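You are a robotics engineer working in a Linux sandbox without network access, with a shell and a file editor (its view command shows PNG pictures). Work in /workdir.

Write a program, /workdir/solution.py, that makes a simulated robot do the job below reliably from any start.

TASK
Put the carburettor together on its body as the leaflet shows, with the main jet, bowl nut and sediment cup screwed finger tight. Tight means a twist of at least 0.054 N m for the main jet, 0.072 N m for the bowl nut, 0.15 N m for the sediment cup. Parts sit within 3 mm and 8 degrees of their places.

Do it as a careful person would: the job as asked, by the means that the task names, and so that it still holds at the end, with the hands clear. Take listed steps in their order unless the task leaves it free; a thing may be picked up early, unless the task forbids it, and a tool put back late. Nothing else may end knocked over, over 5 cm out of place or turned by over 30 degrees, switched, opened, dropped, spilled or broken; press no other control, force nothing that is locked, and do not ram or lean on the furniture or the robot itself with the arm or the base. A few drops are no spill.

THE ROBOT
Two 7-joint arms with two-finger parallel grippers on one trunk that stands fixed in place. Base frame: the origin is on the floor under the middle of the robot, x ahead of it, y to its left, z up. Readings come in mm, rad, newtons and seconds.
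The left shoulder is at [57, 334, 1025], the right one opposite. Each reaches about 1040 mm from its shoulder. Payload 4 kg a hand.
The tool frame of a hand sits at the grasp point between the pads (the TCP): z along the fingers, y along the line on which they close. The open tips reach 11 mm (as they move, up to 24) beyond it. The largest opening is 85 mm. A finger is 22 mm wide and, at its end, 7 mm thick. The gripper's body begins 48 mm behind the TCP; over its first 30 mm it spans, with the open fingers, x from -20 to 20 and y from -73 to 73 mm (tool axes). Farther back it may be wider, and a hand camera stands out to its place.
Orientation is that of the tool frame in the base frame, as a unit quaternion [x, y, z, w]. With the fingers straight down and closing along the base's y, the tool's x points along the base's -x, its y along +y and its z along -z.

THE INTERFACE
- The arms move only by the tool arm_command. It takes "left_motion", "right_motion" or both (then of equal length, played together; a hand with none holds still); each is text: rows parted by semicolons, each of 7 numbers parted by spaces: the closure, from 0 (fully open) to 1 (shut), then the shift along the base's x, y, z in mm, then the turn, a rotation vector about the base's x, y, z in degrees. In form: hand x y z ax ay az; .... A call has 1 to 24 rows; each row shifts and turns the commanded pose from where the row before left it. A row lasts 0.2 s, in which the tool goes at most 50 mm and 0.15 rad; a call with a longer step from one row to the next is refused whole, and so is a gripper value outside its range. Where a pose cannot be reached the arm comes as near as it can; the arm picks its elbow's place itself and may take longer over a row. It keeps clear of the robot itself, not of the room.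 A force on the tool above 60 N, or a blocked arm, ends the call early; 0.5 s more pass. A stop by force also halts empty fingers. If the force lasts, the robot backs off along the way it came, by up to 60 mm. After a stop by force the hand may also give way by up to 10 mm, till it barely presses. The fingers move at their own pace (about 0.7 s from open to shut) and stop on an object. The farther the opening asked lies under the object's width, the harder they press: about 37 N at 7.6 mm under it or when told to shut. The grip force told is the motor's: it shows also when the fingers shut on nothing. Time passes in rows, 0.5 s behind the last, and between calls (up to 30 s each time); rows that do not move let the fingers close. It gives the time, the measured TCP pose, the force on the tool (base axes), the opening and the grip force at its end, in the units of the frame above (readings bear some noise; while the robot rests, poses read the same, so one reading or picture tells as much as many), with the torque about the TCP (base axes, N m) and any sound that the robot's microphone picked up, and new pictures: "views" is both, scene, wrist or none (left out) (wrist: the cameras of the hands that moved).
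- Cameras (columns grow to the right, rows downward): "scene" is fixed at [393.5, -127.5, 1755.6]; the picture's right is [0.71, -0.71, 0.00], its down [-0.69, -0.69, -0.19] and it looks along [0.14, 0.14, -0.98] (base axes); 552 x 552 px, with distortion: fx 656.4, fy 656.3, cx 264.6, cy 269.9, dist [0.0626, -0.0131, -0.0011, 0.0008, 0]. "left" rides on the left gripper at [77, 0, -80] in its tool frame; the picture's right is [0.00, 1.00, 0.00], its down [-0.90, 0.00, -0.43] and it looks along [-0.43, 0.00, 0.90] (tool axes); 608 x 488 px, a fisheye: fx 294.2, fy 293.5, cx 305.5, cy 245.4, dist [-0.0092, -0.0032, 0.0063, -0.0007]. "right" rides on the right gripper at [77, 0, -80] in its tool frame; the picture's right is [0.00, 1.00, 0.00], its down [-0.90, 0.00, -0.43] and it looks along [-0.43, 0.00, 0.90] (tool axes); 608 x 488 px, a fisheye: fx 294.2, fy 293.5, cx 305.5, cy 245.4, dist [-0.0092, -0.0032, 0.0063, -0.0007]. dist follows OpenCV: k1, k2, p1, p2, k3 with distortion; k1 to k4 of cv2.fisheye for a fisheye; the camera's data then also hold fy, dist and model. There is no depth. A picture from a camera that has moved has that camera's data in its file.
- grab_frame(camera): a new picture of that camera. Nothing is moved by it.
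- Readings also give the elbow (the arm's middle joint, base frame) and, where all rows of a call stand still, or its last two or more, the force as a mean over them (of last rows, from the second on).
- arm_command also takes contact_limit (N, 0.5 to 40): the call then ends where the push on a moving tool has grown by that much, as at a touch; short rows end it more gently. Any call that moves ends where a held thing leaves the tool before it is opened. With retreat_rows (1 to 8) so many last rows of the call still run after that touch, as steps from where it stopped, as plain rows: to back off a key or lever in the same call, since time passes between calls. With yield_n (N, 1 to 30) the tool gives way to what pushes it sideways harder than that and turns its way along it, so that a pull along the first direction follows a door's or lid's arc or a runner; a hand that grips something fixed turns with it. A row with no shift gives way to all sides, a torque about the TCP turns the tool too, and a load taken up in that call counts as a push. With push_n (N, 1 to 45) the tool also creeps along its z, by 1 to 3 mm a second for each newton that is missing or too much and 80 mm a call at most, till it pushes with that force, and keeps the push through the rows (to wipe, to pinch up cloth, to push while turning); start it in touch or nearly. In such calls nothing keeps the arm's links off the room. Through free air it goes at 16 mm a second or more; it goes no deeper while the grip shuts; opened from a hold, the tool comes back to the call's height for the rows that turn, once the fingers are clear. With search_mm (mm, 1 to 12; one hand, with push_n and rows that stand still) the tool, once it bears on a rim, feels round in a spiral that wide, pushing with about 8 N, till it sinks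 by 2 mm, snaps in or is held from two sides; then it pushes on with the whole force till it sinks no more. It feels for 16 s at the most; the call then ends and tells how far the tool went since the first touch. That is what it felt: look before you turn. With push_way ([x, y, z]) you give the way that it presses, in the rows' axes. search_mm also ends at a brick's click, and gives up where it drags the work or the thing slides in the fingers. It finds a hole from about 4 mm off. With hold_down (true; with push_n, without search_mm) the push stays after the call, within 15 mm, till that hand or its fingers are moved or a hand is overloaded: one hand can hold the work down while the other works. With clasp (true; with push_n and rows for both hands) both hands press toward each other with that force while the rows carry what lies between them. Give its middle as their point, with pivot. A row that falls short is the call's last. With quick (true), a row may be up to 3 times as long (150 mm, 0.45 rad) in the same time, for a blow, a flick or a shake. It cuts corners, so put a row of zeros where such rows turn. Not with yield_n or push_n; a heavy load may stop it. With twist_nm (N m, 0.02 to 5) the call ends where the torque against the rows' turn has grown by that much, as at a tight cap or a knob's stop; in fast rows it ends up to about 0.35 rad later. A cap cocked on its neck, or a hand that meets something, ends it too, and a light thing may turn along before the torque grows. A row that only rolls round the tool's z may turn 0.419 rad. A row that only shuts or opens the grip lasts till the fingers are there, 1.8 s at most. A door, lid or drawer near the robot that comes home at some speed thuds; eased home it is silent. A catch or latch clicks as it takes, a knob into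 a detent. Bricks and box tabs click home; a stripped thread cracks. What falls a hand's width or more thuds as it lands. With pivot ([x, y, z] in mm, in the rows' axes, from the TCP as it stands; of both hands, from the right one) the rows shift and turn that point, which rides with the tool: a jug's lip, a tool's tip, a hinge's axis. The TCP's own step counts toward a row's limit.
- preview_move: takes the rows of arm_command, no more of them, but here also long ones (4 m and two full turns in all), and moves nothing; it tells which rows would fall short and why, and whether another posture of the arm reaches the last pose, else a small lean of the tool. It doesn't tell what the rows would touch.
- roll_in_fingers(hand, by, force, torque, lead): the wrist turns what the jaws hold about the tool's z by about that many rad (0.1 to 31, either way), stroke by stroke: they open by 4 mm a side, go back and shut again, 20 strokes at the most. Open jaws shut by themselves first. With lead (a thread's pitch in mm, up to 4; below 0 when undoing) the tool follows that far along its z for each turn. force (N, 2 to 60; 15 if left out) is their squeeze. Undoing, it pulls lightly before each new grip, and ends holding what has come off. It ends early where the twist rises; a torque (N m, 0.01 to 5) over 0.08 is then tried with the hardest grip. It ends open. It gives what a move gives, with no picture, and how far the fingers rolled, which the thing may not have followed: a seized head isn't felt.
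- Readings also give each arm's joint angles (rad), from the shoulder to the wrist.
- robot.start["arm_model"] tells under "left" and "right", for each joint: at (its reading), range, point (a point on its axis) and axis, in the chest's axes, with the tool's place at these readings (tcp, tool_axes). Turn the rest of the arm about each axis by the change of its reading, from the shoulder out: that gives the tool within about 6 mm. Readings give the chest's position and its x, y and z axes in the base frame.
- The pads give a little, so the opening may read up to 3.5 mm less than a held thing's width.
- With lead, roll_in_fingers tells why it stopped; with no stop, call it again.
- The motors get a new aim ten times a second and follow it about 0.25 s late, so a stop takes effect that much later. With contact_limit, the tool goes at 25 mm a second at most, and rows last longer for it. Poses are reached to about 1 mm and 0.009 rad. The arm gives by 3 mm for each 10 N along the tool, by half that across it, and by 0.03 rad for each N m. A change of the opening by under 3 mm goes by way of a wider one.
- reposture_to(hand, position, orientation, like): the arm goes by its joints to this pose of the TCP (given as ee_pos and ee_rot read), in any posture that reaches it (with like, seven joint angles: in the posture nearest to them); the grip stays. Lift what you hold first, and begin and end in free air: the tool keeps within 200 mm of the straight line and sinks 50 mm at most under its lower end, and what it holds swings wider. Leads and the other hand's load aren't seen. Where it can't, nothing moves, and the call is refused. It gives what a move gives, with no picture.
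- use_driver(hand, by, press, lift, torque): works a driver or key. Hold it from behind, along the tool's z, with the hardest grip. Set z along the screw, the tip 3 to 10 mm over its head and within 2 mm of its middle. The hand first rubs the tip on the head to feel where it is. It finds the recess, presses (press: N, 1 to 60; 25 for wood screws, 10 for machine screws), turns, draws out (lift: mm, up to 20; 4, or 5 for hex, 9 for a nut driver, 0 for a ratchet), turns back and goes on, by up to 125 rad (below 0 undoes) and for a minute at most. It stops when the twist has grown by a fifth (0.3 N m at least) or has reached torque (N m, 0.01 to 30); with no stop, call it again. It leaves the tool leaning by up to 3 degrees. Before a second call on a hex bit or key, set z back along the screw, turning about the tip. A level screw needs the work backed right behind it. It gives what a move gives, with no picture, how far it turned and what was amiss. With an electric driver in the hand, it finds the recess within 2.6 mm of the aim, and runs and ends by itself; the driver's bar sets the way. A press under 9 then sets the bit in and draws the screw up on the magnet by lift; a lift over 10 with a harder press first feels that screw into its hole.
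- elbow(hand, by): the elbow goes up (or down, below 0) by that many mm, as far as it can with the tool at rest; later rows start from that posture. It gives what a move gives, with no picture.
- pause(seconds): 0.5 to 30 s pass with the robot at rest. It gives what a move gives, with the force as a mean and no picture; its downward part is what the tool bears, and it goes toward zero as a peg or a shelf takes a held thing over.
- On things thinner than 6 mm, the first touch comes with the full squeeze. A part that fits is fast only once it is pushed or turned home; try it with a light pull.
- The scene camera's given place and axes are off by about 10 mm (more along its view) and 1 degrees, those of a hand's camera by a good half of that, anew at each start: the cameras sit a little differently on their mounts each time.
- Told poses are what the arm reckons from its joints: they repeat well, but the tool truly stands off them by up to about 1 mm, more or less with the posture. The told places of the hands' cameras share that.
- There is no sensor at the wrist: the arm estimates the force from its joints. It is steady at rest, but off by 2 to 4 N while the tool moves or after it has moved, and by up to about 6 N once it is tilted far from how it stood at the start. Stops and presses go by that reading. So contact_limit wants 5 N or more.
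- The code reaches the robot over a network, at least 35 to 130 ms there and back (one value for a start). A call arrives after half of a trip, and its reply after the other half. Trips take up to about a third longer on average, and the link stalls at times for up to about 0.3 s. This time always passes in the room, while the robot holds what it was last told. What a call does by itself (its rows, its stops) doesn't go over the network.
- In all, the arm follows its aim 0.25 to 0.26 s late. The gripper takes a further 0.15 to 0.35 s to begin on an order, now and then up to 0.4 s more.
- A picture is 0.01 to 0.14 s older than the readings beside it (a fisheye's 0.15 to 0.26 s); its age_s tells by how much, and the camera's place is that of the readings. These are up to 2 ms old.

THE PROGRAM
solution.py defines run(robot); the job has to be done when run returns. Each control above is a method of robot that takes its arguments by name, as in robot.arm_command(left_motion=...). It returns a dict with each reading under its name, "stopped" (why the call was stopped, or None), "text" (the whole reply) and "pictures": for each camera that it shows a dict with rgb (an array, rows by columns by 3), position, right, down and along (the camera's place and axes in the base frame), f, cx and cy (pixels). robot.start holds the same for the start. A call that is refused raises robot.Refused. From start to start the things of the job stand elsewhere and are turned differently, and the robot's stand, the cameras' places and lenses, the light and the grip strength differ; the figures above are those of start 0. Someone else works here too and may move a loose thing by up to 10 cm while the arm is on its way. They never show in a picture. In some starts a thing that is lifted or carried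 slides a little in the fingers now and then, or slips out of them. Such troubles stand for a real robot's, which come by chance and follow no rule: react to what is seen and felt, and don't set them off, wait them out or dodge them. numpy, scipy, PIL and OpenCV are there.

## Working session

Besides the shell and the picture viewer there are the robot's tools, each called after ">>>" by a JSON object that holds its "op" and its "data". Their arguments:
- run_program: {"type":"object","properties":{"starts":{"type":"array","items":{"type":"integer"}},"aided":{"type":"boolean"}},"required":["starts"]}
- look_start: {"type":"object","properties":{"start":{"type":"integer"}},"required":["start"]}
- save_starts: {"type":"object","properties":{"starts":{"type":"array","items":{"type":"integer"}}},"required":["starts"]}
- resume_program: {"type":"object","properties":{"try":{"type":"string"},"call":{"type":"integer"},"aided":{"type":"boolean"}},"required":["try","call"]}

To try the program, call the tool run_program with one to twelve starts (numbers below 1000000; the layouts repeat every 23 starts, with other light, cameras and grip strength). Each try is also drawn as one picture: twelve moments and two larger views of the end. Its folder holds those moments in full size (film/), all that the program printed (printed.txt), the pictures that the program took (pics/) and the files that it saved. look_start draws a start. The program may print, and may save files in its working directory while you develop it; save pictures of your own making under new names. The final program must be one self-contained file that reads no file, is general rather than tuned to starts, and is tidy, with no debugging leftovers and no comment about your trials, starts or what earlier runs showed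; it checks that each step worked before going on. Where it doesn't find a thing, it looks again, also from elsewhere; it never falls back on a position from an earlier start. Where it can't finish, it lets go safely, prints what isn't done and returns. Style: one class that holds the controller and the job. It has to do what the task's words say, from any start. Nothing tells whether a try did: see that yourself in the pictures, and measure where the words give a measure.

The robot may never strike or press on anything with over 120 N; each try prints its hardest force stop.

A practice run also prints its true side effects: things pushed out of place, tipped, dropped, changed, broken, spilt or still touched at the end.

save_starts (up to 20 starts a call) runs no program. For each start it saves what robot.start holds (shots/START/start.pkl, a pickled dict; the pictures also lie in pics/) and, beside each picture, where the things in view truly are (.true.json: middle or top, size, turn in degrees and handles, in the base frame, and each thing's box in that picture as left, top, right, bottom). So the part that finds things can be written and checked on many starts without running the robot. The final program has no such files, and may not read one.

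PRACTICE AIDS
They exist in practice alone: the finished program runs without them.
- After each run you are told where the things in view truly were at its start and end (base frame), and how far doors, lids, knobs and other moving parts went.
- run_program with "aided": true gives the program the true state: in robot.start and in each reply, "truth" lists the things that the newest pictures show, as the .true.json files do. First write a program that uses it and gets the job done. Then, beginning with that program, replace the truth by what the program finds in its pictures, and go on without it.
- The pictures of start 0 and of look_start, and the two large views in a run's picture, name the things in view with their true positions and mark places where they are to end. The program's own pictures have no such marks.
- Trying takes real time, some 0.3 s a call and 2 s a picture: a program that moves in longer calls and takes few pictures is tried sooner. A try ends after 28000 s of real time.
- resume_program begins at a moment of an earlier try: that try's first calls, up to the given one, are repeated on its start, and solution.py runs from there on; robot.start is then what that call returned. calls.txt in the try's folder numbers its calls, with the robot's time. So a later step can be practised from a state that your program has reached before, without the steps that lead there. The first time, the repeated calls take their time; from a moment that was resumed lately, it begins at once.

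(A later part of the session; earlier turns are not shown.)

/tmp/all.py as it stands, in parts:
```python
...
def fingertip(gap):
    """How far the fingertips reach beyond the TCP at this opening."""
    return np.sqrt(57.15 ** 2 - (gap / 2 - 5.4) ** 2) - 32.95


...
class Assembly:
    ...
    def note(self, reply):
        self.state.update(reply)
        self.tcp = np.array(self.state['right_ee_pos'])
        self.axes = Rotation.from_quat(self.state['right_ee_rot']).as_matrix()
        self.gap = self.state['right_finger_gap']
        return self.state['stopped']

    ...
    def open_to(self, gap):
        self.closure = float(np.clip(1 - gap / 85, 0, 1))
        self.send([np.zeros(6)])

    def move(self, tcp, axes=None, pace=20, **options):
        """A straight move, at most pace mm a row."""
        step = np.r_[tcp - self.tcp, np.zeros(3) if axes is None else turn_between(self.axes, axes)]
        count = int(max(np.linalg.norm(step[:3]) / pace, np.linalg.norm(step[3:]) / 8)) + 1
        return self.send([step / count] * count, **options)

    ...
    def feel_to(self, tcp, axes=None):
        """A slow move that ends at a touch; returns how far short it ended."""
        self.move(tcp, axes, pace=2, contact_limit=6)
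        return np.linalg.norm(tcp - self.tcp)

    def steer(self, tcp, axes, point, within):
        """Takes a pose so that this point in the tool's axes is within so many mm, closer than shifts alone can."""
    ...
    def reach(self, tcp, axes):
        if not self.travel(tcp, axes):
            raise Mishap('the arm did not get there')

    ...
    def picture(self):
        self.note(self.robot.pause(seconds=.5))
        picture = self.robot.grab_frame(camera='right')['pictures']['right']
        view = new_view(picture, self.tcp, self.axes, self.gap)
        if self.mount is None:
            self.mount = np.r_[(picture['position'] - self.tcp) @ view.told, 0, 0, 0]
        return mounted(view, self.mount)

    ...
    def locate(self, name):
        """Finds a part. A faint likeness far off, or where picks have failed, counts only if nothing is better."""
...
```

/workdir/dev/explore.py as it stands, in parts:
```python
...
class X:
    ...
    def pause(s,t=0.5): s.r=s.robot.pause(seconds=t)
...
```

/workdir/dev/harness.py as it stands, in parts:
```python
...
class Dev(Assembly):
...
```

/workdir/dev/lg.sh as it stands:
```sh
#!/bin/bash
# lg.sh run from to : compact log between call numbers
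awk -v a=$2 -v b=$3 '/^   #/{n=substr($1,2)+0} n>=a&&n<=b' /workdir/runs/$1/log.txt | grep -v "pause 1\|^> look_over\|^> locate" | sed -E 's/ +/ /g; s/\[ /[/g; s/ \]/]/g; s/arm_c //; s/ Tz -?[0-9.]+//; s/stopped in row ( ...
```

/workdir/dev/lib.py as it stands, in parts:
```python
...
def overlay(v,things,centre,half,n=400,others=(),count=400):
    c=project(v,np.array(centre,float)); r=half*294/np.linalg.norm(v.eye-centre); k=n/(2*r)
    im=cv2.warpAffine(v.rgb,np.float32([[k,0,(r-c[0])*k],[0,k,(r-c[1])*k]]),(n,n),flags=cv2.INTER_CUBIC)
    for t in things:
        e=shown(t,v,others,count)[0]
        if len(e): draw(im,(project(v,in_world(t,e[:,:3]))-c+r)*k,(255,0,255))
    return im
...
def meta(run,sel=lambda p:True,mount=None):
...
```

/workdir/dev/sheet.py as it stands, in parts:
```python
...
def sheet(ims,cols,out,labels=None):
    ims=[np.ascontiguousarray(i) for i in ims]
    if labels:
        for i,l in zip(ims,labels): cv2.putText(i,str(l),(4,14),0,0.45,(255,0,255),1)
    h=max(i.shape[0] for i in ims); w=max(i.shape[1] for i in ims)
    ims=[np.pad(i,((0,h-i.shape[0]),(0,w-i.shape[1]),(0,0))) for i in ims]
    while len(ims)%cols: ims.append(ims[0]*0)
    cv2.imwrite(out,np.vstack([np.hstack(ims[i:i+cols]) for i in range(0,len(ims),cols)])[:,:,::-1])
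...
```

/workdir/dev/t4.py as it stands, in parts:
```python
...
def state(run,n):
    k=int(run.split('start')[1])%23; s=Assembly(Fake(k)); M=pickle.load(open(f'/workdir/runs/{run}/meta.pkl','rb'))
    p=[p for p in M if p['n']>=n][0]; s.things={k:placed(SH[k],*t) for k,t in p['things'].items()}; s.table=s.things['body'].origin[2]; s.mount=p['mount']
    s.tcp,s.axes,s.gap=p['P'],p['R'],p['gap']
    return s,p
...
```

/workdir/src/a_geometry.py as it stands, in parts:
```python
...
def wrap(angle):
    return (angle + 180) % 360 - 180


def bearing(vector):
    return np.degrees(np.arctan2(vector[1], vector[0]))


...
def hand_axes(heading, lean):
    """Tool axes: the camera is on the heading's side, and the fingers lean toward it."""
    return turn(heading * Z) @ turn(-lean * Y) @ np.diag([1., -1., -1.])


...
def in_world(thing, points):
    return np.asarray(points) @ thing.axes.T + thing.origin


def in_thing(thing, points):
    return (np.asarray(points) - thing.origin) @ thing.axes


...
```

```bash
cd /workdir && cat src/e_motion.py; cat dev/t2.py
```

```text
    # ---- the arm ----

    def note(self, reply):
        self.state.update(reply)
        self.tcp = np.array(self.state['right_ee_pos'])
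        self.axes = Rotation.from_quat(self.state['right_ee_rot']).as_matrix()
        self.gap = self.state['right_finger_gap']
        return self.state['stopped']

    def send(self, steps, **options):
        """Plays rows of shifts and turns; returns why they were stopped, or None."""
        rows = [' '.join(f'{value:.4f}' for value in (self.closure, *step)) for step in steps]
        for first in range(0, len(rows), 24):
            motion = ';'.join(rows[first:first + 24])
            if self.note(self.robot.arm_command(right_motion=motion, **options)) or 'out of reach' in self.state['text']:
                break
        if self.held and (self.gap < PARTS[self.held].slipped or 'left the tool' in (self.state['stopped'] or '')):
            name = self.held
            self.let_go()
            self.things[name].origin[2] = self.table + 10
            raise Mishap('it slipped out of the fingers')
        return self.state['stopped']

    def let_go(self):
        """Notes the held part as loose, where it is now."""
        self.things[self.held] = carried(self.grip, self.tcp, self.axes)
        self.held = self.grip = None

    def open_to(self, gap):
        self.closure = float(np.clip(1 - gap / 85, 0, 1))
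        self.send([np.zeros(6)])

    def move(self, tcp, axes=None, pace=20, **options):
        """A straight move, at most pace mm a row."""
        step = np.r_[tcp - self.tcp, np.zeros(3) if axes is None else turn_between(self.axes, axes)]
        count = int(max(np.linalg.norm(step[:3]) / pace, np.linalg.norm(step[3:]) / 8)) + 1
        return self.send([step / count] * count, **options)

    def spin(self, degrees, pace=3, **options):
        """Turns the hand about its fingers' axis, at most pace degrees a row."""
        count = int(abs(degrees) / pace) + 1
        return self.send([np.r_[0, 0, 0, degrees / count * self.axes[:, 2]]] * count, **options)

    def feel_to(self, tcp, axes=None):
        """A slow move that ends at a touch; returns how far short it ended."""
        self.move(tcp, axes, pace=2, contact_limit=6)
        return np.linalg.norm(tcp - self.tcp)

    def steer(self, tcp, axes, point, within):
        """Takes a pose so that this point in the tool's axes is within so many mm, closer than shifts alone can."""
        for _ in range(45):
            lever = self.axes @ point
            shift = tcp - self.tcp
            miss = (shift + axes @ point - lever) * [1, 1, 0]
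            if np.linalg.norm(miss) < within and abs(shift[2]) < .7:
                return
            if np.linalg.norm(shift[:2]) > .8 or abs(shift[2]) > .7:
                step = np.r_[.7 * shift, 0, 0, 0]
            elif np.linalg.norm(turn_between(self.axes, axes)[:2]) > 1.5:
                step = np.r_[miss, turn_between(self.axes, axes) / 2]
            else:
                step = np.r_[0, 0, 0, np.degrees(.8 * np.cross(lever, miss)[:2] / (lever @ lever)), 0]
            self.send([step])
        raise Mishap('the arm does not come to the spot')

    def polar(self, tcp, axes):
        """A pose as the wrist's radius and azimuth about the shoulder, height, roll and lean."""
        heading, lean = heading_and_lean(axes)
        wrist = tcp - self.hand_length * hand_axes(heading, lean)[:, 2] - self.shoulder
        return np.array([np.hypot(*wrist[:2]), bearing(wrist), tcp[2], wrap(heading - bearing(wrist)), lean])

    def cartesian(self, radius, azimuth, height, roll, lean):
        """The inverse of polar, with the radius kept to what the arm can do."""
        axes = hand_axes(azimuth + roll, lean)
        rise = height - self.hand_length * axes[2, 2] - self.shoulder[2]
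        radius = np.clip(radius, LEAST_RADIUS, np.sqrt((self.links.sum() - 4) ** 2 - rise ** 2))
        wrist = self.shoulder + turn(azimuth * Z) @ [radius, 0, rise]
        return wrist + self.hand_length * axes[:, 2], axes

    def posture(self, tcp, axes):
        """The joint angles for a pose, with the elbow at its highest."""
        wrist = tcp - self.hand_length * axes[:, 2] - self.shoulder
        upper, fore, span = *self.links, np.linalg.norm(wrist)
        bend = np.arccos(np.clip((span ** 2 - upper ** 2 - fore ** 2) / (2 * upper * fore), -1, 1))
        pitch = np.arccos(wrist[2] / span) - np.arctan2(fore * np.sin(bend), upper + fore * np.cos(bend))
        azimuth = np.arctan2(wrist[1], wrist[0])
        forearm = Rotation.from_euler('ZY', [azimuth, pitch + bend]).as_matrix()
        swing, flex, roll = Rotation.from_matrix(forearm.T @ axes * [-1, -1, 1]).as_euler('ZYZ')
        return np.array([azimuth, pitch, 0, bend, -swing, flex, -roll])

    def reachable(self, tcp, axes, most_roll=EASY_ROLL):
        """Whether the arm can take the pose with its wrist neither straight nor at a stop."""
        place = self.polar(tcp, axes)
        span = np.linalg.norm(tcp - self.hand_length * axes[:, 2] - self.shoulder)
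        swing, flex, roll = np.degrees(self.posture(tcp, axes)[4:])
        return (place[0] > LEAST_RADIUS - .1 and place[1] < MOST_AZIMUTH and span < self.links.sum() - 3.9
                and 11 < flex < 113 and abs(swing) < 110 and max(abs(roll), abs(place[3])) <= most_roll)

    def least_lean(self, point):
        """The least lean with which the fingertips reach a point in the body's axes."""
        body = self.things['body']
        attitudes = [hand_axes(bearing(body.axes[:, 1]), lean) for lean in range(15)]
        return np.argmax([self.reachable(in_world(body, point) - fingertip(0) * axes[:, 2], axes) for axes in attitudes])

    def others(self, name=None):
        return [thing for key, thing in self.things.items() if key not in (name, self.held)]

    def obstacles(self, name=None):
        """Points on the surfaces of all known things but this one and the held one."""
        return np.vstack([np.zeros((1, 3))] + [in_world(thing, thing.shape.points) for thing in self.others(name)])

    def room(self, tcp, axes, gap, points, grip=None):
        """The least distance from the hand, and a thing in its grip, to the points."""
        local = (points - tcp) @ axes
        low, high = hand_boxes(gap)
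        mirrored = np.c_[local[:, 0], abs(local[:, 1]), local[:, 2]]
        boxes = [(mirrored, *box) for box in zip(low, high, MARGINS)]
        if grip is not None:
            load = in_world(grip, grip.shape.points)
            boxes.append((local, load.min(0), load.max(0), 0))
        squares = [(np.maximum(np.maximum(low - cloud, cloud - high), 0) ** 2).sum(1) for cloud, low, high, _ in boxes]
        return min(np.sqrt(square.min()) - box[3] for square, box in zip(squares, boxes))

    def over_table(self, tcp, axes, gap):
        """The least height of the hand over the table."""
        low, high = hand_boxes(gap)
        low[:, 1] = -high[:, 1]
        return tcp[2] - self.table + (np.minimum(low * axes[2], high * axes[2]).sum(1) - MARGINS).min()

    def travel(self, tcp, axes):
        """Goes to a pose in free air, round or over whatever is in the way; returns whether it got there."""
        start, end = self.polar(self.tcp, self.axes), self.polar(tcp, axes)
        wrist = np.degrees(self.state['right_joint angles'][6])
        start[3] = wrist + wrap(start[3] - wrist)
        points = self.obstacles()[::5]
        span = np.linalg.norm(tcp - self.tcp) / 20 + abs(end - start)[3:].max() / 8
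        routes = []
        for inward, upward, upright in DETOURS:
            shares = np.linspace(0, 1, int(span + (inward + upward) / 10) + 4)
            bulge = np.minimum(1, 5 * np.minimum(shares, 1 - shares))
            ahead = np.clip(1.2 * shares - .1, 0, 1) if upward else shares
            places = start + np.outer(ahead, end - start) + np.outer(bulge, [-inward, 0, upward, 0, 0])
            places[:, 4] -= upright * bulge * places[:, 4].clip(0)
            route = [self.cartesian(*place) for place in places]
            rooms = np.array([self.room(*pose, self.gap, points, self.grip) for pose in route])
            wanted = np.minimum(22, np.minimum(rooms[0] + 100 * shares, rooms[-1] + 100 * (1 - shares)))
            awkward = sum(not self.reachable(*pose, 180) for pose in route[1:-1])
            routes.append(((rooms - wanted).min() - 2 * min(awkward, 5), route))
            if routes[-1][0] > -2:
                break
        poses = [(self.tcp, self.axes)] + max(routes, key=lambda option: option[0])[1][1:]
        steps = np.array([np.r_[b[0] - a[0], turn_between(a[1], b[1])] for a, b in zip(poses, poses[1:])])
        if self.send(paced(steps, 45 if self.held is None else 30)):
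            raise Mishap('the hand was stopped on its way')
        self.raise_elbow()
        return np.linalg.norm(poses[-1][0] - self.tcp) < 8 and np.linalg.norm(turn_between(self.axes, poses[-1][1])) < 5

    def reach(self, tcp, axes):
        if not self.travel(tcp, axes):
            raise Mishap('the arm did not get there')

    def raise_elbow(self):
        highest = self.shoulder[2] + self.links[0] * np.cos(self.posture(self.tcp, self.axes)[1])
        droop = highest - self.state['right_elbow'][2]
        if droop > 30:
            self.note(self.robot.elbow(hand='right', by=droop - 5))

    def viewpoint(self, target, roll=0, lean=-10, back=75, aside=0, name=None):
        """The free pose nearest to the wished one whose fingers point at the target, with nothing between."""
        options = []
        for extra in 0, 25, 50, 100, 200:
            for turned in range(-150, 151, 15):
                for leaned in range(-30, 61, 10):
                    axes = hand_axes(bearing(target - self.shoulder) + turned, leaned)
                    wished = target - axes @ [0, aside, back + extra]
                    cost = abs(turned - roll) / 3 + abs(leaned - lean) + extra
                    options.append((cost, wished, axes))
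        points, others = self.obstacles()[::5], self.others(name)
        best = np.inf, None
        for cost, wished, axes in sorted(options, key=lambda option: option[0]):
            if cost >= best[0]:
                break
            pose = self.cartesian(*self.polar(wished, axes))
            cost += 1.5 * np.linalg.norm(pose[0] - wished)
            if cost < best[0] and self.over_table(*pose, self.gap) > 25 and self.reachable(*pose):
                if name is not None:
                    cost += 60 * hidden(pose[0] + pose[1] @ CAMERA, target + grid(3, 3, 3, step=3), others).mean()
                if cost < best[0] and self.room(*pose, self.gap, points) > 12:
                    best = cost, pose
        if best[1] is None:
            raise Mishap('the hand cannot look there')
        return best[1]

    def park_left_hand(self):
        start = np.array(self.state['left_ee_pos'])
        shoulder = self.shoulder * [1, -1, 1]
        swing = wrap(bearing(PARKED) - bearing(start - shoulder))
        step = np.r_[shoulder + PARKED - start, 0, 0, swing] / 20
        row = ' '.join(f'{value:.3f}' for value in (0, *step))
        self.note(self.robot.arm_command(left_motion=';'.join([row] * 20)))
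from lib import *
V=meta(sys.argv[1]); idx=[int(i) for i in sys.argv[2].split(',')]; half=float(sys.argv[3]) if len(sys.argv)>3 else 50
ims=[]
for i in idx:
    v=[u for u in V if u.n>=i][0] if i>=len(V) else V[i]
    c=v.p['P']+v.p['R']@[0,0,24]
    ims.append(overlay(v,[],c,half,330))
sheet(ims,min(4,len(ims)),'/workdir/v/a.png',idx)
```

```bash
cd /workdir && dev/lg.sh 039_start40 341 400 q | cut -c1-200 | head -40; cd dev && python3 - <<'E'
from lib import *
V=meta('039_start40')
print([(i,v.n) for i,v in enumerate(V) if 295<v.n<400])
E
cat lib.py
```

```text
SEAT bowl seal 0.09 stuck 0.13 (array([0.21, -0.36, 4.6]), 2) | true (array([-13.69, 2.95, 10.54]), 45)
SEAT bowl seal 0.10 stuck 0.15 (array([0.07, 0.3 , 9.82]), 6) | true (array([-13.69, 2.95, 10.54]), 45)
bowl seal: it is not in its seat
> recover
> seated bowl seal
SEAT bowl seal 0.07 stuck 0.13 (array([-0.01, 0.03, 9.25]), 7) | true (array([-13.69, 2.95, 10.54]), 45)
SEAT bowl seal 0.08 stuck 0.14 (array([-0.2 , 0.11, 9.36]), 6) | true (array([-13.69, 2.95, 10.54]), 45)
= fit 0.10 bowl seal at [670.19 -35.22 801.5] tilt 0 | err [-1.8 -11.2 -10.5] true tilt 45
= fit 0.09 bowl seal at [683.98 -203.23 774.22] tilt 57 | err [12. -179.2 -37.8] true tilt 45
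= fit 0.08 bowl seal at [697.76 -29.02 747.5] tilt 0 | err [25.8 -5. -64.5] true tilt 45
= fit -0.11 bowl seal at [685.71 -13.76 771.88] tilt 60 | err [13.7 10.2 -40.1] true tilt 45
= fit -0.20 bowl seal at [698.14 0.12 765.74] tilt 58 | err [26.1 24.1 -46.3] true tilt 45
= fit -0.43 bowl seal at [754.83 -91.55 765.56] tilt 54 | err [82.8 -67.5 -46.4] true tilt 45
= fit 0.02 bowl seal at [455.42 196.7 741.46] tilt 0 | err [-216.6 220.7 -70.5] true tilt 45
= fit 0.08 bowl seal at [611.16 -1.77 753.2] tilt 0 | err [-60.8 22.2 -58.8] true tilt 45
= fit -0.02 bowl seal at [580.1 -78.85 752.16] tilt 12 | err [-91.9 -54.9 -59.8] true tilt 45
= fit -0.06 bowl seal at [584.26 -77.47 758.19] tilt 29 | err [-87.7 -53.5 -53.8] true tilt 45
= fit 0.04 bowl seal at [685.33 -205.69 774.48] tilt 63 | err [13.3 -181.7 -37.5] true tilt 45
= fit -0.27 bowl seal at [648.67 -39.65 741.46] tilt 0 | err [-23.3 -15.6 -70.5] true tilt 45
= fit -0.35 bowl seal at [677.04 -4.65 765.71] tilt 58 | err [5. 19.3 -46.3] true tilt 45
= fit 0.06 bowl seal at [694.16 -27.25 794.] tilt 0 | err [22.2 -3.2 -18.] true tilt 45
= fit -1.07 bowl seal at [766.23 -412.65 741.45] tilt 0 | err [94.2 -388.7 -70.5] true tilt 45
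= fit 0.06 bowl seal at [610.71 -1.84 753.1] tilt 0 | err [-61.3 22.2 -58.9] true tilt 45
= fit -0.38 bowl seal at [755.6 -86.74 765.7] tilt 58 | err [83.6 -62.7 -46.3] true tilt 45
= fit -0.04 bowl seal at [582.57 -79.97 755.2] tilt 0 | err [-89.4 -56. -56.8] true tilt 45
= fit -0.01 bowl seal at [454.41 195.51 741.45] tilt 0 | err [-217.6 219.5 -70.5] true tilt 45
= fit 0.01 bowl seal at [659.05 -0.53 747.5] tilt 0 | err [-13. 23.5 -64.5] true tilt 45
= fit -0.04 bowl seal at [720.5 25.13 747.41] tilt 13 | err [48.5 49.1 -64.6] true tilt 45
= fit 0.05 bowl seal at [685.76 -206.25 774.62] tilt 63 | err [13.8 -182.3 -37.4] true tilt 45
= fit 0.21 bowl seal at [669.89 -30.52 747.5] tilt 0 | err [-2.1 -6.5 -64.5] true tilt 45
= fit 0.09 bowl seal at [695.03 -26.02 747.5] tilt 0 | err [23. -2. -64.5] true tilt 45
= fit 0.10 bowl seal at [685.05 -15.69 747.5] tilt 0 | err [13.1 8.3 -64.5] true tilt 45
= fit -1.07 bowl seal at [766.23 -412.65 741.45] tilt 0 | err [94.2 -388.7 -70.5] true tilt 45
= fit 0.05 bowl seal at [611.02 -1.97 753.2] tilt 0 | err [-61. 22. -58.8] true tilt 45
= fit 0.05 bowl seal at [658.95 -19.1 747.5] tilt 0 | err [-13.1 4.9 -64.5] true tilt 45
= fit -0.04 bowl seal at [471.79 191.98 741.46] tilt 0 | err [-200.2 216. -70.5] true tilt 45
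= fit 0.05 bowl seal at [739.03 25.31 766.67] tilt 54 | err [67. 49.3 -45.3] true tilt 45
= fit 0.18 bowl seal at [671.03 -38.81 747.5] tilt 0 | err [-1. -14.8 -64.5] true tilt 45
= fit 0.01 bowl seal at [676.18 -217.93 759.4] tilt 0 | err [4.2 -193.9 -52.6] true tilt 45
= fit 0.14 bowl seal at [664.8 -21.36 747.5] tilt 0 | err [-7.2 2.6 -64.5] true tilt 45
[(59, 296), (60, 299), (61, 302), (62, 344), (63, 347), (64, 350), (65, 355), (66, 358), (67, 361), (68, 365), (69, 368), (70, 371), (71, 374), (72, 377), (73, 380), (74, 383), (75, 386), (76, 389), (77, 393), (78, 396), (79, 399)]
import pickle,json,sys,time,glob,os
from sheet import sheet,draw
import base
exec(compile(''.join(open(f).read() for f in sorted(glob.glob('/workdir/src/[a-g]_*.py'))),'/tmp/all.py','exec'))
open('/tmp/all.py','w').write(''.join(open(f).read() for f in sorted(glob.glob('/workdir/src/[a-g]_*.py'))))
np.set_printoptions(precision=2,suppress=True,linewidth=170)
YAW45=(0,1,2,3,5,10,12,13,14,17,22)
def rough(k):
    B=json.load(open('/workdir/dev/bodies.json')); B['0']=[692,26]; B['8']=[406,-571]; B['19']=[505.5,-172.2]
    Rb=turn((-45 if k in YAW45 else -90)*Z); return placed(BODY,np.r_[B[str(k)][:2],740]-Rb@[17.5,1.3,0],Rb)
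def load(run,sel=lambda p:True):
    S=[p for p in pickle.load(open(f'/workdir/runs/{run}/shots.pkl','rb')) if sel(p)]; V=[]
    for p in S:
        v=new_view(p,p['P'],p['R'],p['gap']); v.rgb=p['rgb']; v.tag=p['tag']; v.truth=p.get('truth'); V.append(v)
    return V,np.r_[(S[0]['position']-S[0]['P'])@V[0].told,0,0,0]
def overlay(v,things,centre,half,n=400,others=(),count=400):
    c=project(v,np.array(centre,float)); r=half*294/np.linalg.norm(v.eye-centre); k=n/(2*r)
    im=cv2.warpAffine(v.rgb,np.float32([[k,0,(r-c[0])*k],[0,k,(r-c[1])*k]]),(n,n),flags=cv2.INTER_CUBIC)
    for t in things:
        e=shown(t,v,others,count)[0]
        if len(e): draw(im,(project(v,in_world(t,e[:,:3]))-c+r)*k,(255,0,255))
    return im
def calib(run):
    f=f'/workdir/runs/{run}/cal.pkl'; k=int(run.split('start')[1])%23
    if not os.path.exists(f):
        V,m=load(run,lambda p:p['tag'] in('body','survey')); b,m=calibrate(rough(k),V[:6],m); b,m=calibrate(b,V,m)
        pickle.dump((b.origin,b.axes,m),open(f,'wb'))
    o,a,m=pickle.load(open(f,'rb')); return placed(BODY,o,a),m
def get(run,sel=lambda p:True):
    b,m=calib(run); return [mounted(v,m) for v in load(run,sel)[0]],b
def tru(v,name=None):
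    for t in v.truth or []:
        if t['name']==(name or v.tag): return t
RUNS=[os.path.basename(r) for r in sorted(glob.glob('/workdir/runs/02[789]_*'))]
def truthing(t):
    n=t['name']; c=np.array(t['centre'],float); R=turn(t['yaw']*Z)
    if n=='float': R=turn((t['yaw']-90)*Z)
    if n=='hinge pin': R=R@turn(90*Z)
    if n=='carburettor leaflet': return placed(LEAFLET,np.r_[c[:2],740]-R@[0,96,0],R)
    if 'board' in n or 'rest' in n: c[2]=740
    return placed(SHAPES[n],c,R)
def alltruth(V):
    T={}
    for v in V:
        for t in v.truth or []: T.setdefault(t['name'],t)
    return T
def starttruth(k):
    T={}
    for c in ['scene','left','right']:
        for t in json.load(open(f'/workdir/shots/{k%23}/pics/000_{c}.true.json'))['things']: T[t['name']]=t
    return T
RUNS=[r for r in RUNS if r<'029']
SH={**SHAPES,'body':BODY,'leaflet':LEAFLET}
def meta(run,sel=lambda p:True,mount=None):
    M=pickle.load(open(f'/workdir/runs/{run}/meta.pkl','rb')); V=[]
    F=sorted(glob.glob(f'/workdir/runs/{run}/pics/*_right.png'),key=lambda f:int(os.path.basename(f).split('_')[0]))[-len(M):]
    for p,f in zip(M,F):
        if not sel(p): continue
        p['rgb']=cv2.imread(f)[:,:,::-1].copy()
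        v=mounted(new_view(p,p['P'],p['R'],p['gap']),M[-1]['mount'] if mount is None else mount); v.rgb=p['rgb']; v.p=p; v.n=p['n']
        v.things={k:placed(SH[k],*t) for k,t in p.get('things',{}).items()}; V.append(v)
    return V
def whole(v,things,count=600):
    im=v.rgb.copy()
    for t in things:
        e=shown(t,v,things,count)[0]
        for u in project(v,in_world(t,e[:,:3])).round().astype(int): im[u[1],u[0]]=(255,0,255)
    return im
```

```bash
cd /workdir/dev && python3 - <<'E'
from lib import *
V=meta('039_start40')
ims=[overlay(V[i],[],np.array([677,-32,812.]),60,420) for i in (61,62,63,64,65,66)]
sheet(ims,3,'/workdir/v/a.png',[61,62,63,64,65,66])
E
```

```text
(no output)
```

View /workdir/v/a.png

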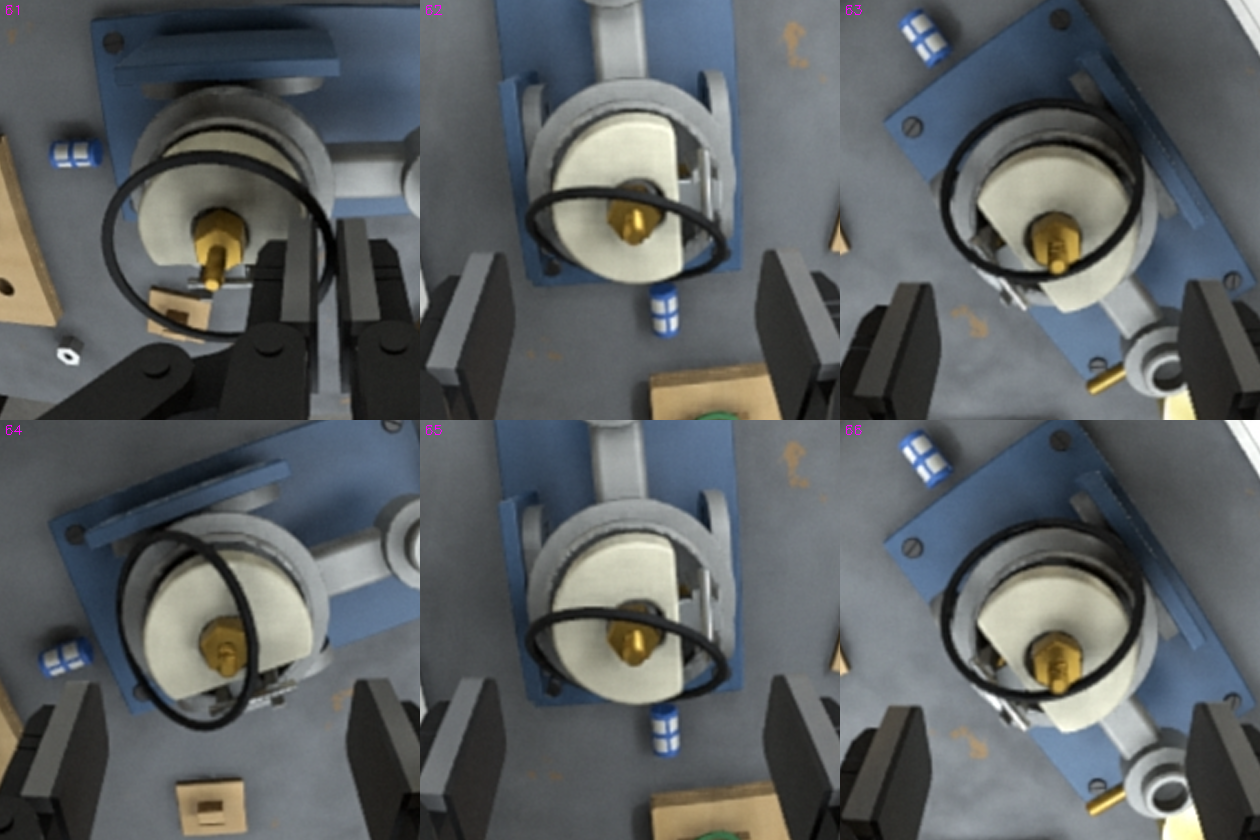

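```bash
cd /workdir && cat build.sh; cat dev/harness.py; cat dev/x2.py; ls dev; ls runs | tr '\n' ' '
```

```text
#!/bin/bash
# build.sh [resume-run part-name] ; STOP=part ; FINAL=1
cd /workdir; cat src/[a-g]_*.py > solution.py
[ -n "$FINAL" ] && exit
R=None; [ -n "$1" ] && R="'/workdir/runs/$1/ck_${2// /_}.pkl'" && grep "CHECKPOINT $2 [0-9]" runs/$1/log.txt
echo "RESUME=$R; STOP='$STOP'" >> solution.py; cat dev/harness.py >> solution.py; [ -n "$EXTRA" ] && cat $EXTRA >> solution.py; python3 -m py_compile solution.py

MAXM=9
import sys, pickle, time, traceback, re
np.set_printoptions(precision=2, suppress=True, linewidth=200)
def snap(t): return (t.origin.copy(), t.axes.copy())
class Proxy:
    def __init__(s, robot, job): s.r=robot; s.job=job; s.start=robot.start; s.Refused=robot.Refused; s.n=0
    def __getattr__(s, name):
        def call(**kw):
            j=s.job
            if j.meta and 'things' not in j.meta[-1]: j.flush()
            r=getattr(s.r,name)(**kw); s.n+=1
            for t in r.get('truth') or []: j.T[t['name']]=t
            if name!='grab_frame':
                rows=kw.get('right_motion','').count(';')+1; tx=r['text']
                extra=' | '.join(l for l in tx.split('\n') if not l.startswith(('left_','right_','right joints','chest','time_s','stopped: None')) and l.strip())
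                R=Rotation.from_quat(r['right_ee_rot']).as_matrix()
                print('   #%d %.0f'%(s.n,r['time_s']),name[:5],rows,'cl' if 'contact_limit' in kw else '',np.array(r['right_ee_pos']),np.round(heading_and_lean(R),1),'F',np.array(r['right_wrist_force']),'Tz',r['right_ft_torque'][2],'g',r['right_finger_gap'],r['right_finger_force'],extra[:170])
            else:
                p=dict(r['pictures']['right']); p.pop('rgb'); j.meta.append(dict(p,n=s.n,P=j.tcp,R=j.axes,gap=j.gap,stack='/'.join(f.name for f in traceback.extract_stack()[-7:-3] if f.name not in('w','<listcomp>')),part=j.part,truth=dict(j.T)))
            return r
        return call
class Dev(Assembly):
    def flush(s):
        s.meta[-1].update(things={k:snap(t) for k,t in s.things.items()},held=s.held,grip=s.grip and snap(s.grip),mount=s.mount); pickle.dump(s.meta,open('meta.pkl','wb'))
    def vs(s,name,t):
        T=s.T.get(name)
        return '%s at %s tilt %.0f'%(name,t.origin,tilt(t))+(' | err %s true tilt %s'%((t.origin-T['centre']).round(1),T['tilt']) if T else '')
    def report(s,name,worth,stuck,seat,views):
        print('SEAT %s %.2f stuck %.2f'%(name,worth,stuck[0]),stuck[1] and (stuck[1].origin-seat.origin,round(tilt(stuck[1]))),'| true',name in s.T and (in_thing(s.things['body'],np.array(s.T[name]['centre'],float))-PARTS[name].seat,s.T[name]['tilt']))
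    def feel_to(s,*a,**k):
        r=Assembly.feel_to(s,*a,**k)
        if s.held and s.state['stopped'] and s.tcp[2]>s.table+70:
            z=carried(s.grip,s.tcp,s.axes).origin[2]-s.table; print('= bears',s.held,'%.1f'%z,'short %.1f'%(z-PARTS[s.held].rest if PARTS[s.held].rest else r))
        return r
    def checkpoint(s,name):
        pickle.dump(dict(n=s.robot.n,name=name,things={k:snap(t) for k,t in s.things.items()},v={k:v for k,v in vars(s).items() if k not in('things','robot','views','meta','grip','first_grip','held','glimpses','park_left_hand','find_body','survey')}),open('ck_%s.pkl'%name.replace(' ','_'),'wb'))
        print('CHECKPOINT',name,s.robot.n,'cpu %.0f real %.0f'%(time.process_time(),time.time()-s.t0))
    def persist(s,name,*a):
        if s.skip and name!=s.skip: return True
        s.skip=None
        s.part=name; s.checkpoint(name)
        if s.stop==name: raise SystemExit
        return Assembly.persist(s,name,*a)
    def recover(s):
        s.mishaps=getattr(s,'mishaps',0)+1
        if s.mishaps>MAXM: raise SystemExit
        print('> recover'); Assembly.recover(s)
def trace(name,show):
    f=getattr(Assembly,name,None)
    if not f: return
    def w(s,*a,**k):
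        print('>',name,*[x for x in a if isinstance(x,str)]) if show is None else 0
        try: r=f(s,*a,**k)
        except Mishap:
            if name=='see_grip' and s.held: print('= SLID',s.grip.origin,np.round(s.grip.axes[:,2]*57.3,1)[:2],s.vs(s.held,carried(s.grip,s.tcp,s.axes)))
            raise
        if show: print('=',name,show(s,a,r))
        return r
    setattr(Dev,name,w)
for n in 'locate','pick','set_down','insert','screw','seated','look_over': trace(n,None)
trace('fit',lambda s,a,r:'%.2f '%r[0]+s.vs(a[0],r[1]))
trace('touch',lambda s,a,r:'%s %.2f'%(a[0],r))
trace('roll',lambda s,a,r:'%s %s'%(a,r))
trace('tighten',lambda s,a,r:'%s %s'%(a[0],r))
trace('spot_body',lambda s,a,r:'%.2f %s'%(r[0],r[1] and r[1].origin))
trace('fit_leaflet',lambda s,a,r:'%s true %s'%(in_world(s.things['leaflet'],[0,96,133]),s.T.get('carburettor leaflet',{}).get('centre')))
trace('tube_shows',lambda s,a,r:'%s'%r)
trace('survey',lambda s,a,r:'%s %s table %.2f missing %s'%(s.things['body'].origin,s.mount,s.table,[n for n in SHAPES if n not in s.things]))
trace('choose_grasp',lambda s,a,r:'%s cost %.0f direct %s %s'%(a[0],r[0],r[2],r[1] and (r[1].origin,np.round(heading_and_lean(r[1].axes.T)))))
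trace('see_grip',lambda s,a,r:'%s %s merit %.2f '%(s.grip.origin,np.round(s.grip.axes[:,2]*57.3,1)[:2],merit(s.grip,s.glimpses[-1:])[0])+s.vs(s.held,carried(s.grip,s.tcp,s.axes)))
def run(robot):
    out=sys.stdout; sys.stdout=open('log.txt','w',buffering=1)
    s=Dev.__new__(Dev); s.meta=[]; s.T={}; s.part=None; s.skip=None
    try:
        if RESUME and robot.start['time_s']>1:
            c=pickle.load(open(RESUME,'rb')); vars(s).update(c['v']); s.robot=Proxy(robot,s); s.robot.n=c['n']; s.held=s.grip=None; s.views=[]
            sh={**SHAPES,'body':BODY,'leaflet':LEAFLET}; s.things={k:placed(sh[k],*v) for k,v in c['things'].items()}
            s.skip=c['name']; s.park_left_hand=lambda:None
        else: s.__init__(Proxy(robot,s))
        s.stop=STOP; s.t0=time.time(); print('BEGIN',time.strftime('%H:%M:%S')); s.run()
    except SystemExit: pass
    except Exception: traceback.print_exc(file=sys.stdout); print('CRASH',traceback.format_exc()[-300:],file=out)
    if s.meta and 'things' not in s.meta[-1]: s.flush()
    print('END cpu %.0f real %.0f'%(time.process_time(),time.time()-s.t0))

MAXM=99
def tell(s,tag,name='bowl seal'):
    s.picture(); T=s.T.get(name); print('RESULT',tag,'gap',s.gap,T and (in_thing(s.things['body'],np.array(T['centre'],float)).round(1),T['tilt'],T.get('size')))
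def xrun(s):
    s.note(s.robot.start); s.closure=1-s.gap/85; body=s.things['body']; s.things.pop('bowl seal',0)
    def at(height, gap): return in_world(body, (height + fingertip(gap)) * Z)
    tell(s,'released')
    for way in 0, 90:
        axes = hand_axes(bearing(body.axes[:, 1]) + way, 0)
        s.open_to(74); s.reach(at(110, 74), axes); tell(s,'above')
        s.move(at(72, 74), axes, pace=10); s.feel_to(at(60.7, 60), axes); tell(s,'down')
        s.open_to(59.5); tell(s,'shut')
        s.open_to(64); s.move(at(72, 64), axes, pace=6); tell(s,'up')
        s.open_to(55.5); s.steer(at(69, 55.5), axes, fingertip(55.5) * Z, .4)
        print('RESULT tamp %.1f'%(s.feel_to(at(59, 55.5), axes)+59)); tell(s,'tamped')
        s.move(at(110, 55.5), axes, pace=10); tell(s,'lifted')
Dev.run=xrun
C15.pkl
C16.pkl
C18.pkl
C9.pkl
__pycache__
ba.py
base.py
bodies.json
bodies.py
dims.py
dims2.py
drops.txt
e.py
e.txt
e1.py
e2.py
e3.py
explore.py
harness.py
kin.py
lg.sh
lib.py
meas.py
plan.py
proto.py
sheet.py
show.py
slid.py
sub.py
sum.sh
t1.py
t2.py
t3.py
t4.py
t5.py
x1.py
x2.py
x_twist.py
003_start0 004_start18 005_start15 005_start16 005_start18 005_start9 006_start18 007_start18 008_start18 009_start18 010_start18 011_start18 012_start18 013_start18 014_start18 015_start18 016_start18 017_start18 018_start18 019_start18 020_start18 021_start18 022_start18 023_start18 024_start18 025_start18 026_start18 027_start1 027_start8 028_start0 028_start11 028_start15 028_start16 028_start20 028_start9 029_start13 029_start18 030_start13 030_start4 031_start2 031_start7 032_start0 032_start15 032_start16 032_start9 033_start1 033_start10 033_start11 033_start15 033_start17 033_start19 033_start3 033_start5 033_start6 033_start8 034_start11 034_start12 034_start14 034_start17 034_start19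 034_start3 034_start5 034_start6 035_start17 035_start5 036_start12 036_start3 037_start13 037_start18 037_start2 037_start20 037_start21 037_start22 037_start4 037_start6 038_start6 039_start28 039_start29 039_start32 039_start40 039_start41 039_start42 039_start44 039_start45 
```

```bash
cd /workdir && cat > dev/x3.py <<'E'

MAXM=99
def tell(s,tag,name='bowl seal'):
    s.picture(); T=s.T.get(name); print('RESULT',tag,'n',s.robot.n,'gap',s.gap,s.state['right_finger_force'],T and (in_thing(s.things['body'],np.array(T['centre'],float)).round(1),T['tilt'],T.get('size')))
def xrun(s):
    s.note(s.robot.start); s.closure=1-s.gap/85; body=s.things['body']
    s.locate('bowl seal'); ring=s.things.pop('bowl seal'); board=s.things['seal board']
    def at(height, gap): return in_world(body, (height + fingertip(gap)) * Z)
    way=min((bearing(board.axes[:,0])+w for w in (0,180)),key=lambda h:abs(wrap(h-bearing(ring.origin-s.shoulder))))
    way=min((bearing(board.axes[:,1])+w for w in (0,180)),key=lambda h:abs(wrap(h-bearing(ring.origin-s.shoulder))))
    axes=hand_axes(way,0)
    s.open_to(70); s.reach(ring.origin+(fingertip(58)+30)*Z,axes); tell(s,'over')
    s.feel_to(ring.origin+(fingertip(58)-2.5)*Z,axes); tell(s,'down')
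    for g in 60,57,54,51,48:
        s.open_to(g); s.note(s.robot.pause(seconds=.5)); tell(s,'shut %d'%g)
    s.open_to(64); tell(s,'open')
    s.open_to(56); s.note(s.robot.pause(seconds=.5)); tell(s,'shut 56')
    s.move(s.tcp+6*Z,pace=2); s.move(s.tcp+30*Z,pace=7); tell(s,'lifted')
    axes = hand_axes(bearing(body.axes[:, 1]), 0)
    s.reach(at(115,58),axes); tell(s,'over body')
    s.feel_to(at(85,58),axes); tell(s,'85')
    s.feel_to(at(67,58),axes); tell(s,'67')
    s.steer(at(66,58),axes,fingertip(58)*Z,.3); tell(s,'66')
    print('short',s.feel_to(at(60.7,58),axes)); tell(s,'60.7')
    s.open_to(64); tell(s,'released')
    s.move(at(110,58),axes,pace=7); tell(s,'clear')
Dev.run=xrun
E
EXTRA=dev/x3.py ./build.sh 039_start40 "bowl seal"
```

```text
CHECKPOINT bowl seal 277 cpu 182 real 1190
```

>>> {"op": "resume_program", "data": {"try": "039_start40", "call": 277, "aided": true}}

```text
start 40: the program ran to its end; ended at 637 s after 66 calls; force stops 0; side effects: none; picture: runs/040_start40/film.png
truly, at the start (base frame, mm): emulsion tube middle [555.0, 162.0, 750.0], turned -175.0 degrees; float needle middle [582.0, -10.0, 750.0], turned -146.0 degrees; float middle [645.0, -108.0, 748.0], turned -132.0 degrees; hinge pin middle [573.0, -78.0, 755.0], turned -60.0 degrees; bowl seal middle [678.0, -214.0, 759.0], turned -70.0 degrees; float bowl middle [772.0, -120.0, 755.0], turned 23.0 degrees; fibre washer middle [503.0, 100.0, 761.0], turned -45.0 degrees; fuel strainer middle [619.0, 12.0, 746.0], turned -135.0 degrees; cup seal middle [559.0, 43.0, 761.0], turned -45.0 degrees; main jet middle [420.0, -1.0, 754.0], turned 24.0 degrees; bowl nut middle [499.0, -48.0, 745.0], turned 52.0 degrees; sediment cup middle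 [966.0, -146.0, 756.0], turned 45.0 degrees; notched rest middle [573.0, -79.0, 747.0], turned -60.0 degrees; jet board middle [499.0, 67.0, 750.0], turned -45.0 degrees; seal board middle [678.0, -214.0, 749.0], turned -70.0 degrees
truly, at the end (base frame, mm): float middle [678.0, -35.0, 814.0], turned -45.0 degrees; hinge pin middle [665.0, -50.0, 819.0], turned -45.0 degrees; bowl seal middle [678.0, -215.0, 759.0], turned -70.0 degrees; float bowl middle [772.0, -120.0, 755.0], turned 23.0 degrees; fibre washer middle [503.0, 100.0, 761.0], turned -45.0 degrees; fuel strainer middle [619.0, 12.0, 746.0], turned -135.0 degrees; cup seal middle [559.0, 43.0, 761.0], turned -45.0 degrees; main jet middle [679.0, -35.0, 829.0], turned 15.0 degrees; bowl nut middle [499.0, -48.0, 745.0], turned 52.0 degrees; sediment cup middle [966.0, -146.0, 756.0], turned 45.0 degrees; notched rest middle [573.0, -79.0, 747.0], turned -60.0 degrees; carburettor leaflet middle [821.0, 99.0, 873.0], turned -45.0 degrees; seal board middle [678.0, -214.0, 749.0], turned -70.0 degrees; jet board middle [499.0, 67.0, 750.0], turned -45.0 degrees
truly, parts that move: door lever turns from 0 (shut) to 40 (open) degrees: -0 at the start, -0 to -0 on the way, -0 at the end
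```

```bash
cd /workdir; dev/lg.sh 040_start40 277 400 | cut -c1-200; cd dev; python3 - <<'E'
from lib import *
V=meta('040_start40'); print(len(V))
V=V[-18:]
ims=[overlay(v,[],v.p['P']+v.p['R']@[0,0,20],45,260) for v in V]
sheet(ims,6,'/workdir/v/a.png',[v.n for v in V])
E
```

```text
 #278 566 1 [667.3 -61.9 888.2] [99.9 9.8] F [-1.1 -0.5 1.2] g 60.8 0.1 
 #279 569 9 [685.6 -204.6 827.1] [55.4 -10.] F [-0.3 0.8 -1.5] g 60.8 0.0 
 #282 574 14 [688.8 -221.3 829.] [-34.5 -10.] F [-1.3 -0.8 1.3] g 60.8 0.1 
= fit 0.65 bowl seal at [678.6 -214.6 759.41] tilt 0 | err [0.6 -0.6 0.4] true tilt 0
 #285 576 1 [688.8 -221.2 828.7] [-34.4 -9.9] F [-2. -1.2 1.8] g 70.7 0.1 
 #286 579 9 [679.2 -215. 809.1] [19.6 -0.3] F [-0.3 1.4 2.4] g 70.7 0.0 
RESULT over n 288 gap 70.7 0.0 (array([125.1, -126.9, 18.5]), 0, [59.0, 59.0, 2.0])
 #289 584 17 cl [679.4 -214.7 775.6] [19.6 -0.2] F [-1.7 -1.1 2.4] g 70.7 0.1 
RESULT down n 291 gap 70.7 0.1 (array([125.1, -126.9, 18.5]), 0, [59.0, 59.0, 2.0])
 #292 587 1 [679.4 -214.7 776.3] [19.5 0.4] F [-1.6 -1.2 1.9] g 60.8 0.1 
RESULT shut 60 n 295 gap 60.8 0.1 (array([125.1, -126.9, 18.5]), 0, [59.0, 59.0, 2.0])
 #296 590 1 [679.4 -214.7 776.3] [19.5 0.4] F [-1.4 -1.2 2.] g 55.9 1.0 
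RESULT shut 57 n 299 gap 58.0 0.8 (array([125.9, -127.6, 18.5]), 0, [59.0, 59.0, 2.0])
 #300 594 1 [679.1 -214.8 776.4] [19.5 0.2] F [0. -0.9 1.2] g 54.3 0.5 
RESULT shut 54 n 303 gap 54.9 1.2 (array([125.9, -127.6, 18.5]), 0, [59.0, 59.0, 2.0])
 #304 598 1 [679. -214.8 776.7] [19.5 0.2] F [-0.6 -1.5 4.9] g 56.7 6.7 
RESULT shut 51 n 307 gap 51.5 0.1 (array([125.9, -127.6, 18.5]), 0, [59.0, 59.0, 2.0])
 #308 602 1 [679.1 -214.8 776.5] [19.5 0.2] F [-0.4 -0.7 1.4] g 49.1 0.7 
RESULT shut 48 n 311 gap 49.1 0.2 (array([125.9, -127.6, 18.5]), 0, [59.0, 59.0, 2.0])
 #312 606 1 [679.1 -214.7 776.5] [19.5 0.2] F [-0.5 -0.4 0.9] g 64.7 0.0 
RESULT open n 314 gap 64.7 0.1 (array([125.9, -127.6, 18.5]), 0, [59.0, 59.0, 2.0])
 #315 608 1 [679.1 -214.7 776.6] [19.5 0.2] F [-0.1 -0.3 0.6] g 56.4 1.8 
RESULT shut 56 n 318 gap 55.9 0.8 (array([125.9, -127.6, 19.5]), 1, [59.0, 59.0, 2.0])
 #319 612 4 [679.4 -213.9 782.6] [19.5 0.2] F [-0.3 -0.8 0.1] g 55.6 0.0 
 #320 613 5 [678.9 -214.5 812.5] [19.5 0.2] F [-1.2 0.3 1.4] g 55.6 0.1 
RESULT lifted n 322 gap 55.6 0.0 (array([125.9, -127.6, 18.5]), 0, [59.0, 59.0, 2.0])
 #323 617 8 [679.9 -35.7 875.] [45.2 -0.1] F [-2.1 -0.7 1.7] g 55.6 0.0 
RESULT over body n 325 gap 55.6 0.1 (array([125.9, -127.6, 18.5]), 0, [59.0, 59.0, 2.0])
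 #326 622 16 cl [680.1 -35.6 844.2] [45. -0.1] F [-1.2 -0.6 0.8] g 55.6 0.1 
RESULT 85 n 328 gap 55.6 0.2 (array([125.9, -127.6, 18.5]), 0, [59.0, 59.0, 2.0])
 #329 626 9 cl [679.5 -36.1 826.1] [45.2 0.3] F [0. -1.1 0.7] g 55.6 0.0 
RESULT 67 n 331 gap 55.6 0.0 (array([125.9, -127.6, 18.5]), 0, [59.0, 59.0, 2.0])
 #332 628 1 [679.7 -36. 825.4] [45.2 0.3] F [0. -1.2 0.5] g 55.6 0.1 
RESULT 66 n 334 gap 55.6 0.0 (array([125.9, -127.6, 18.5]), 0, [59.0, 59.0, 2.0])
 #335 631 3 cl [679.6 -34.8 820.2] [44.6 0.3] F [-0.3 -1.7 1.4] g 55.6 0.1 
short 0.9825352554475182
RESULT 60.7 n 337 gap 55.6 0.1 (array([125.9, -127.6, 18.5]), 0, [59.0, 59.0, 2.0])
 #338 633 1 [679.7 -34.7 820.5] [44.6 -0.1] F [-0.5 -0.3 1.1] g 64.7 0.1 
RESULT released n 340 gap 64.7 0.0 (array([125.9, -127.6, 18.5]), 0, [59.0, 59.0, 2.0])
 #341 636 7 [679.5 -36.5 870.] [45.1 0.4] F [-0.5 -1. 0.8] g 64.7 0.0 
RESULT clear n 343 gap 64.7 0.0 (array([125.9, -127.6, 18.5]), 0, [59.0, 59.0, 2.0])
END cpu 3 real 94
19
```

View /workdir/v/a.png

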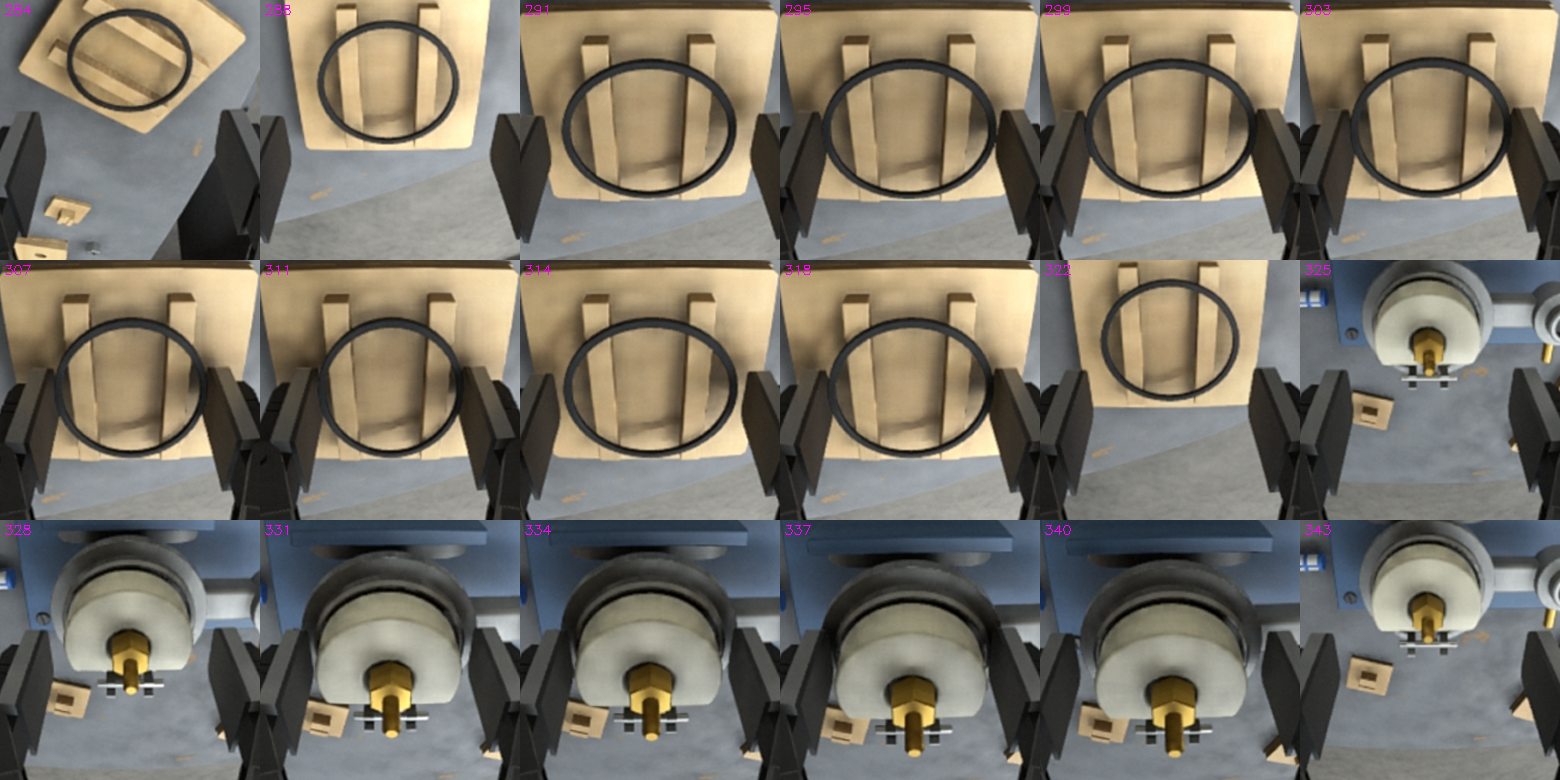

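```bash
cd /workdir && cat > dev/x3.py <<'E'

MAXM=99
def tell(s,tag,name='bowl seal'):
    s.picture(); T=s.T.get(name); print('RESULT',tag,'n',s.robot.n,'gap',s.gap,s.state['right_finger_force'],T and (in_thing(s.things['body'],np.array(T['centre'],float)).round(1),T['tilt'],T.get('size')))
def xrun(s):
    s.note(s.robot.start); s.closure=1-3/85; body=s.things['body']; s.things.pop('bowl seal')
    tell(s,'held')
    for g in GAPS:
        s.open_to(g); tell(s,'open %.1f'%g)
    s.move(s.tcp+4*Z,pace=7); tell(s,'lifted 4')
    s.move(s.tcp+31*Z,pace=7); tell(s,'lifted')
GAPS=[14.7]
Dev.run=xrun
E
EXTRA=dev/x3.py ./build.sh 039_start40 "bowl seal"
```

```text
CHECKPOINT bowl seal 277 cpu 182 real 1190
```

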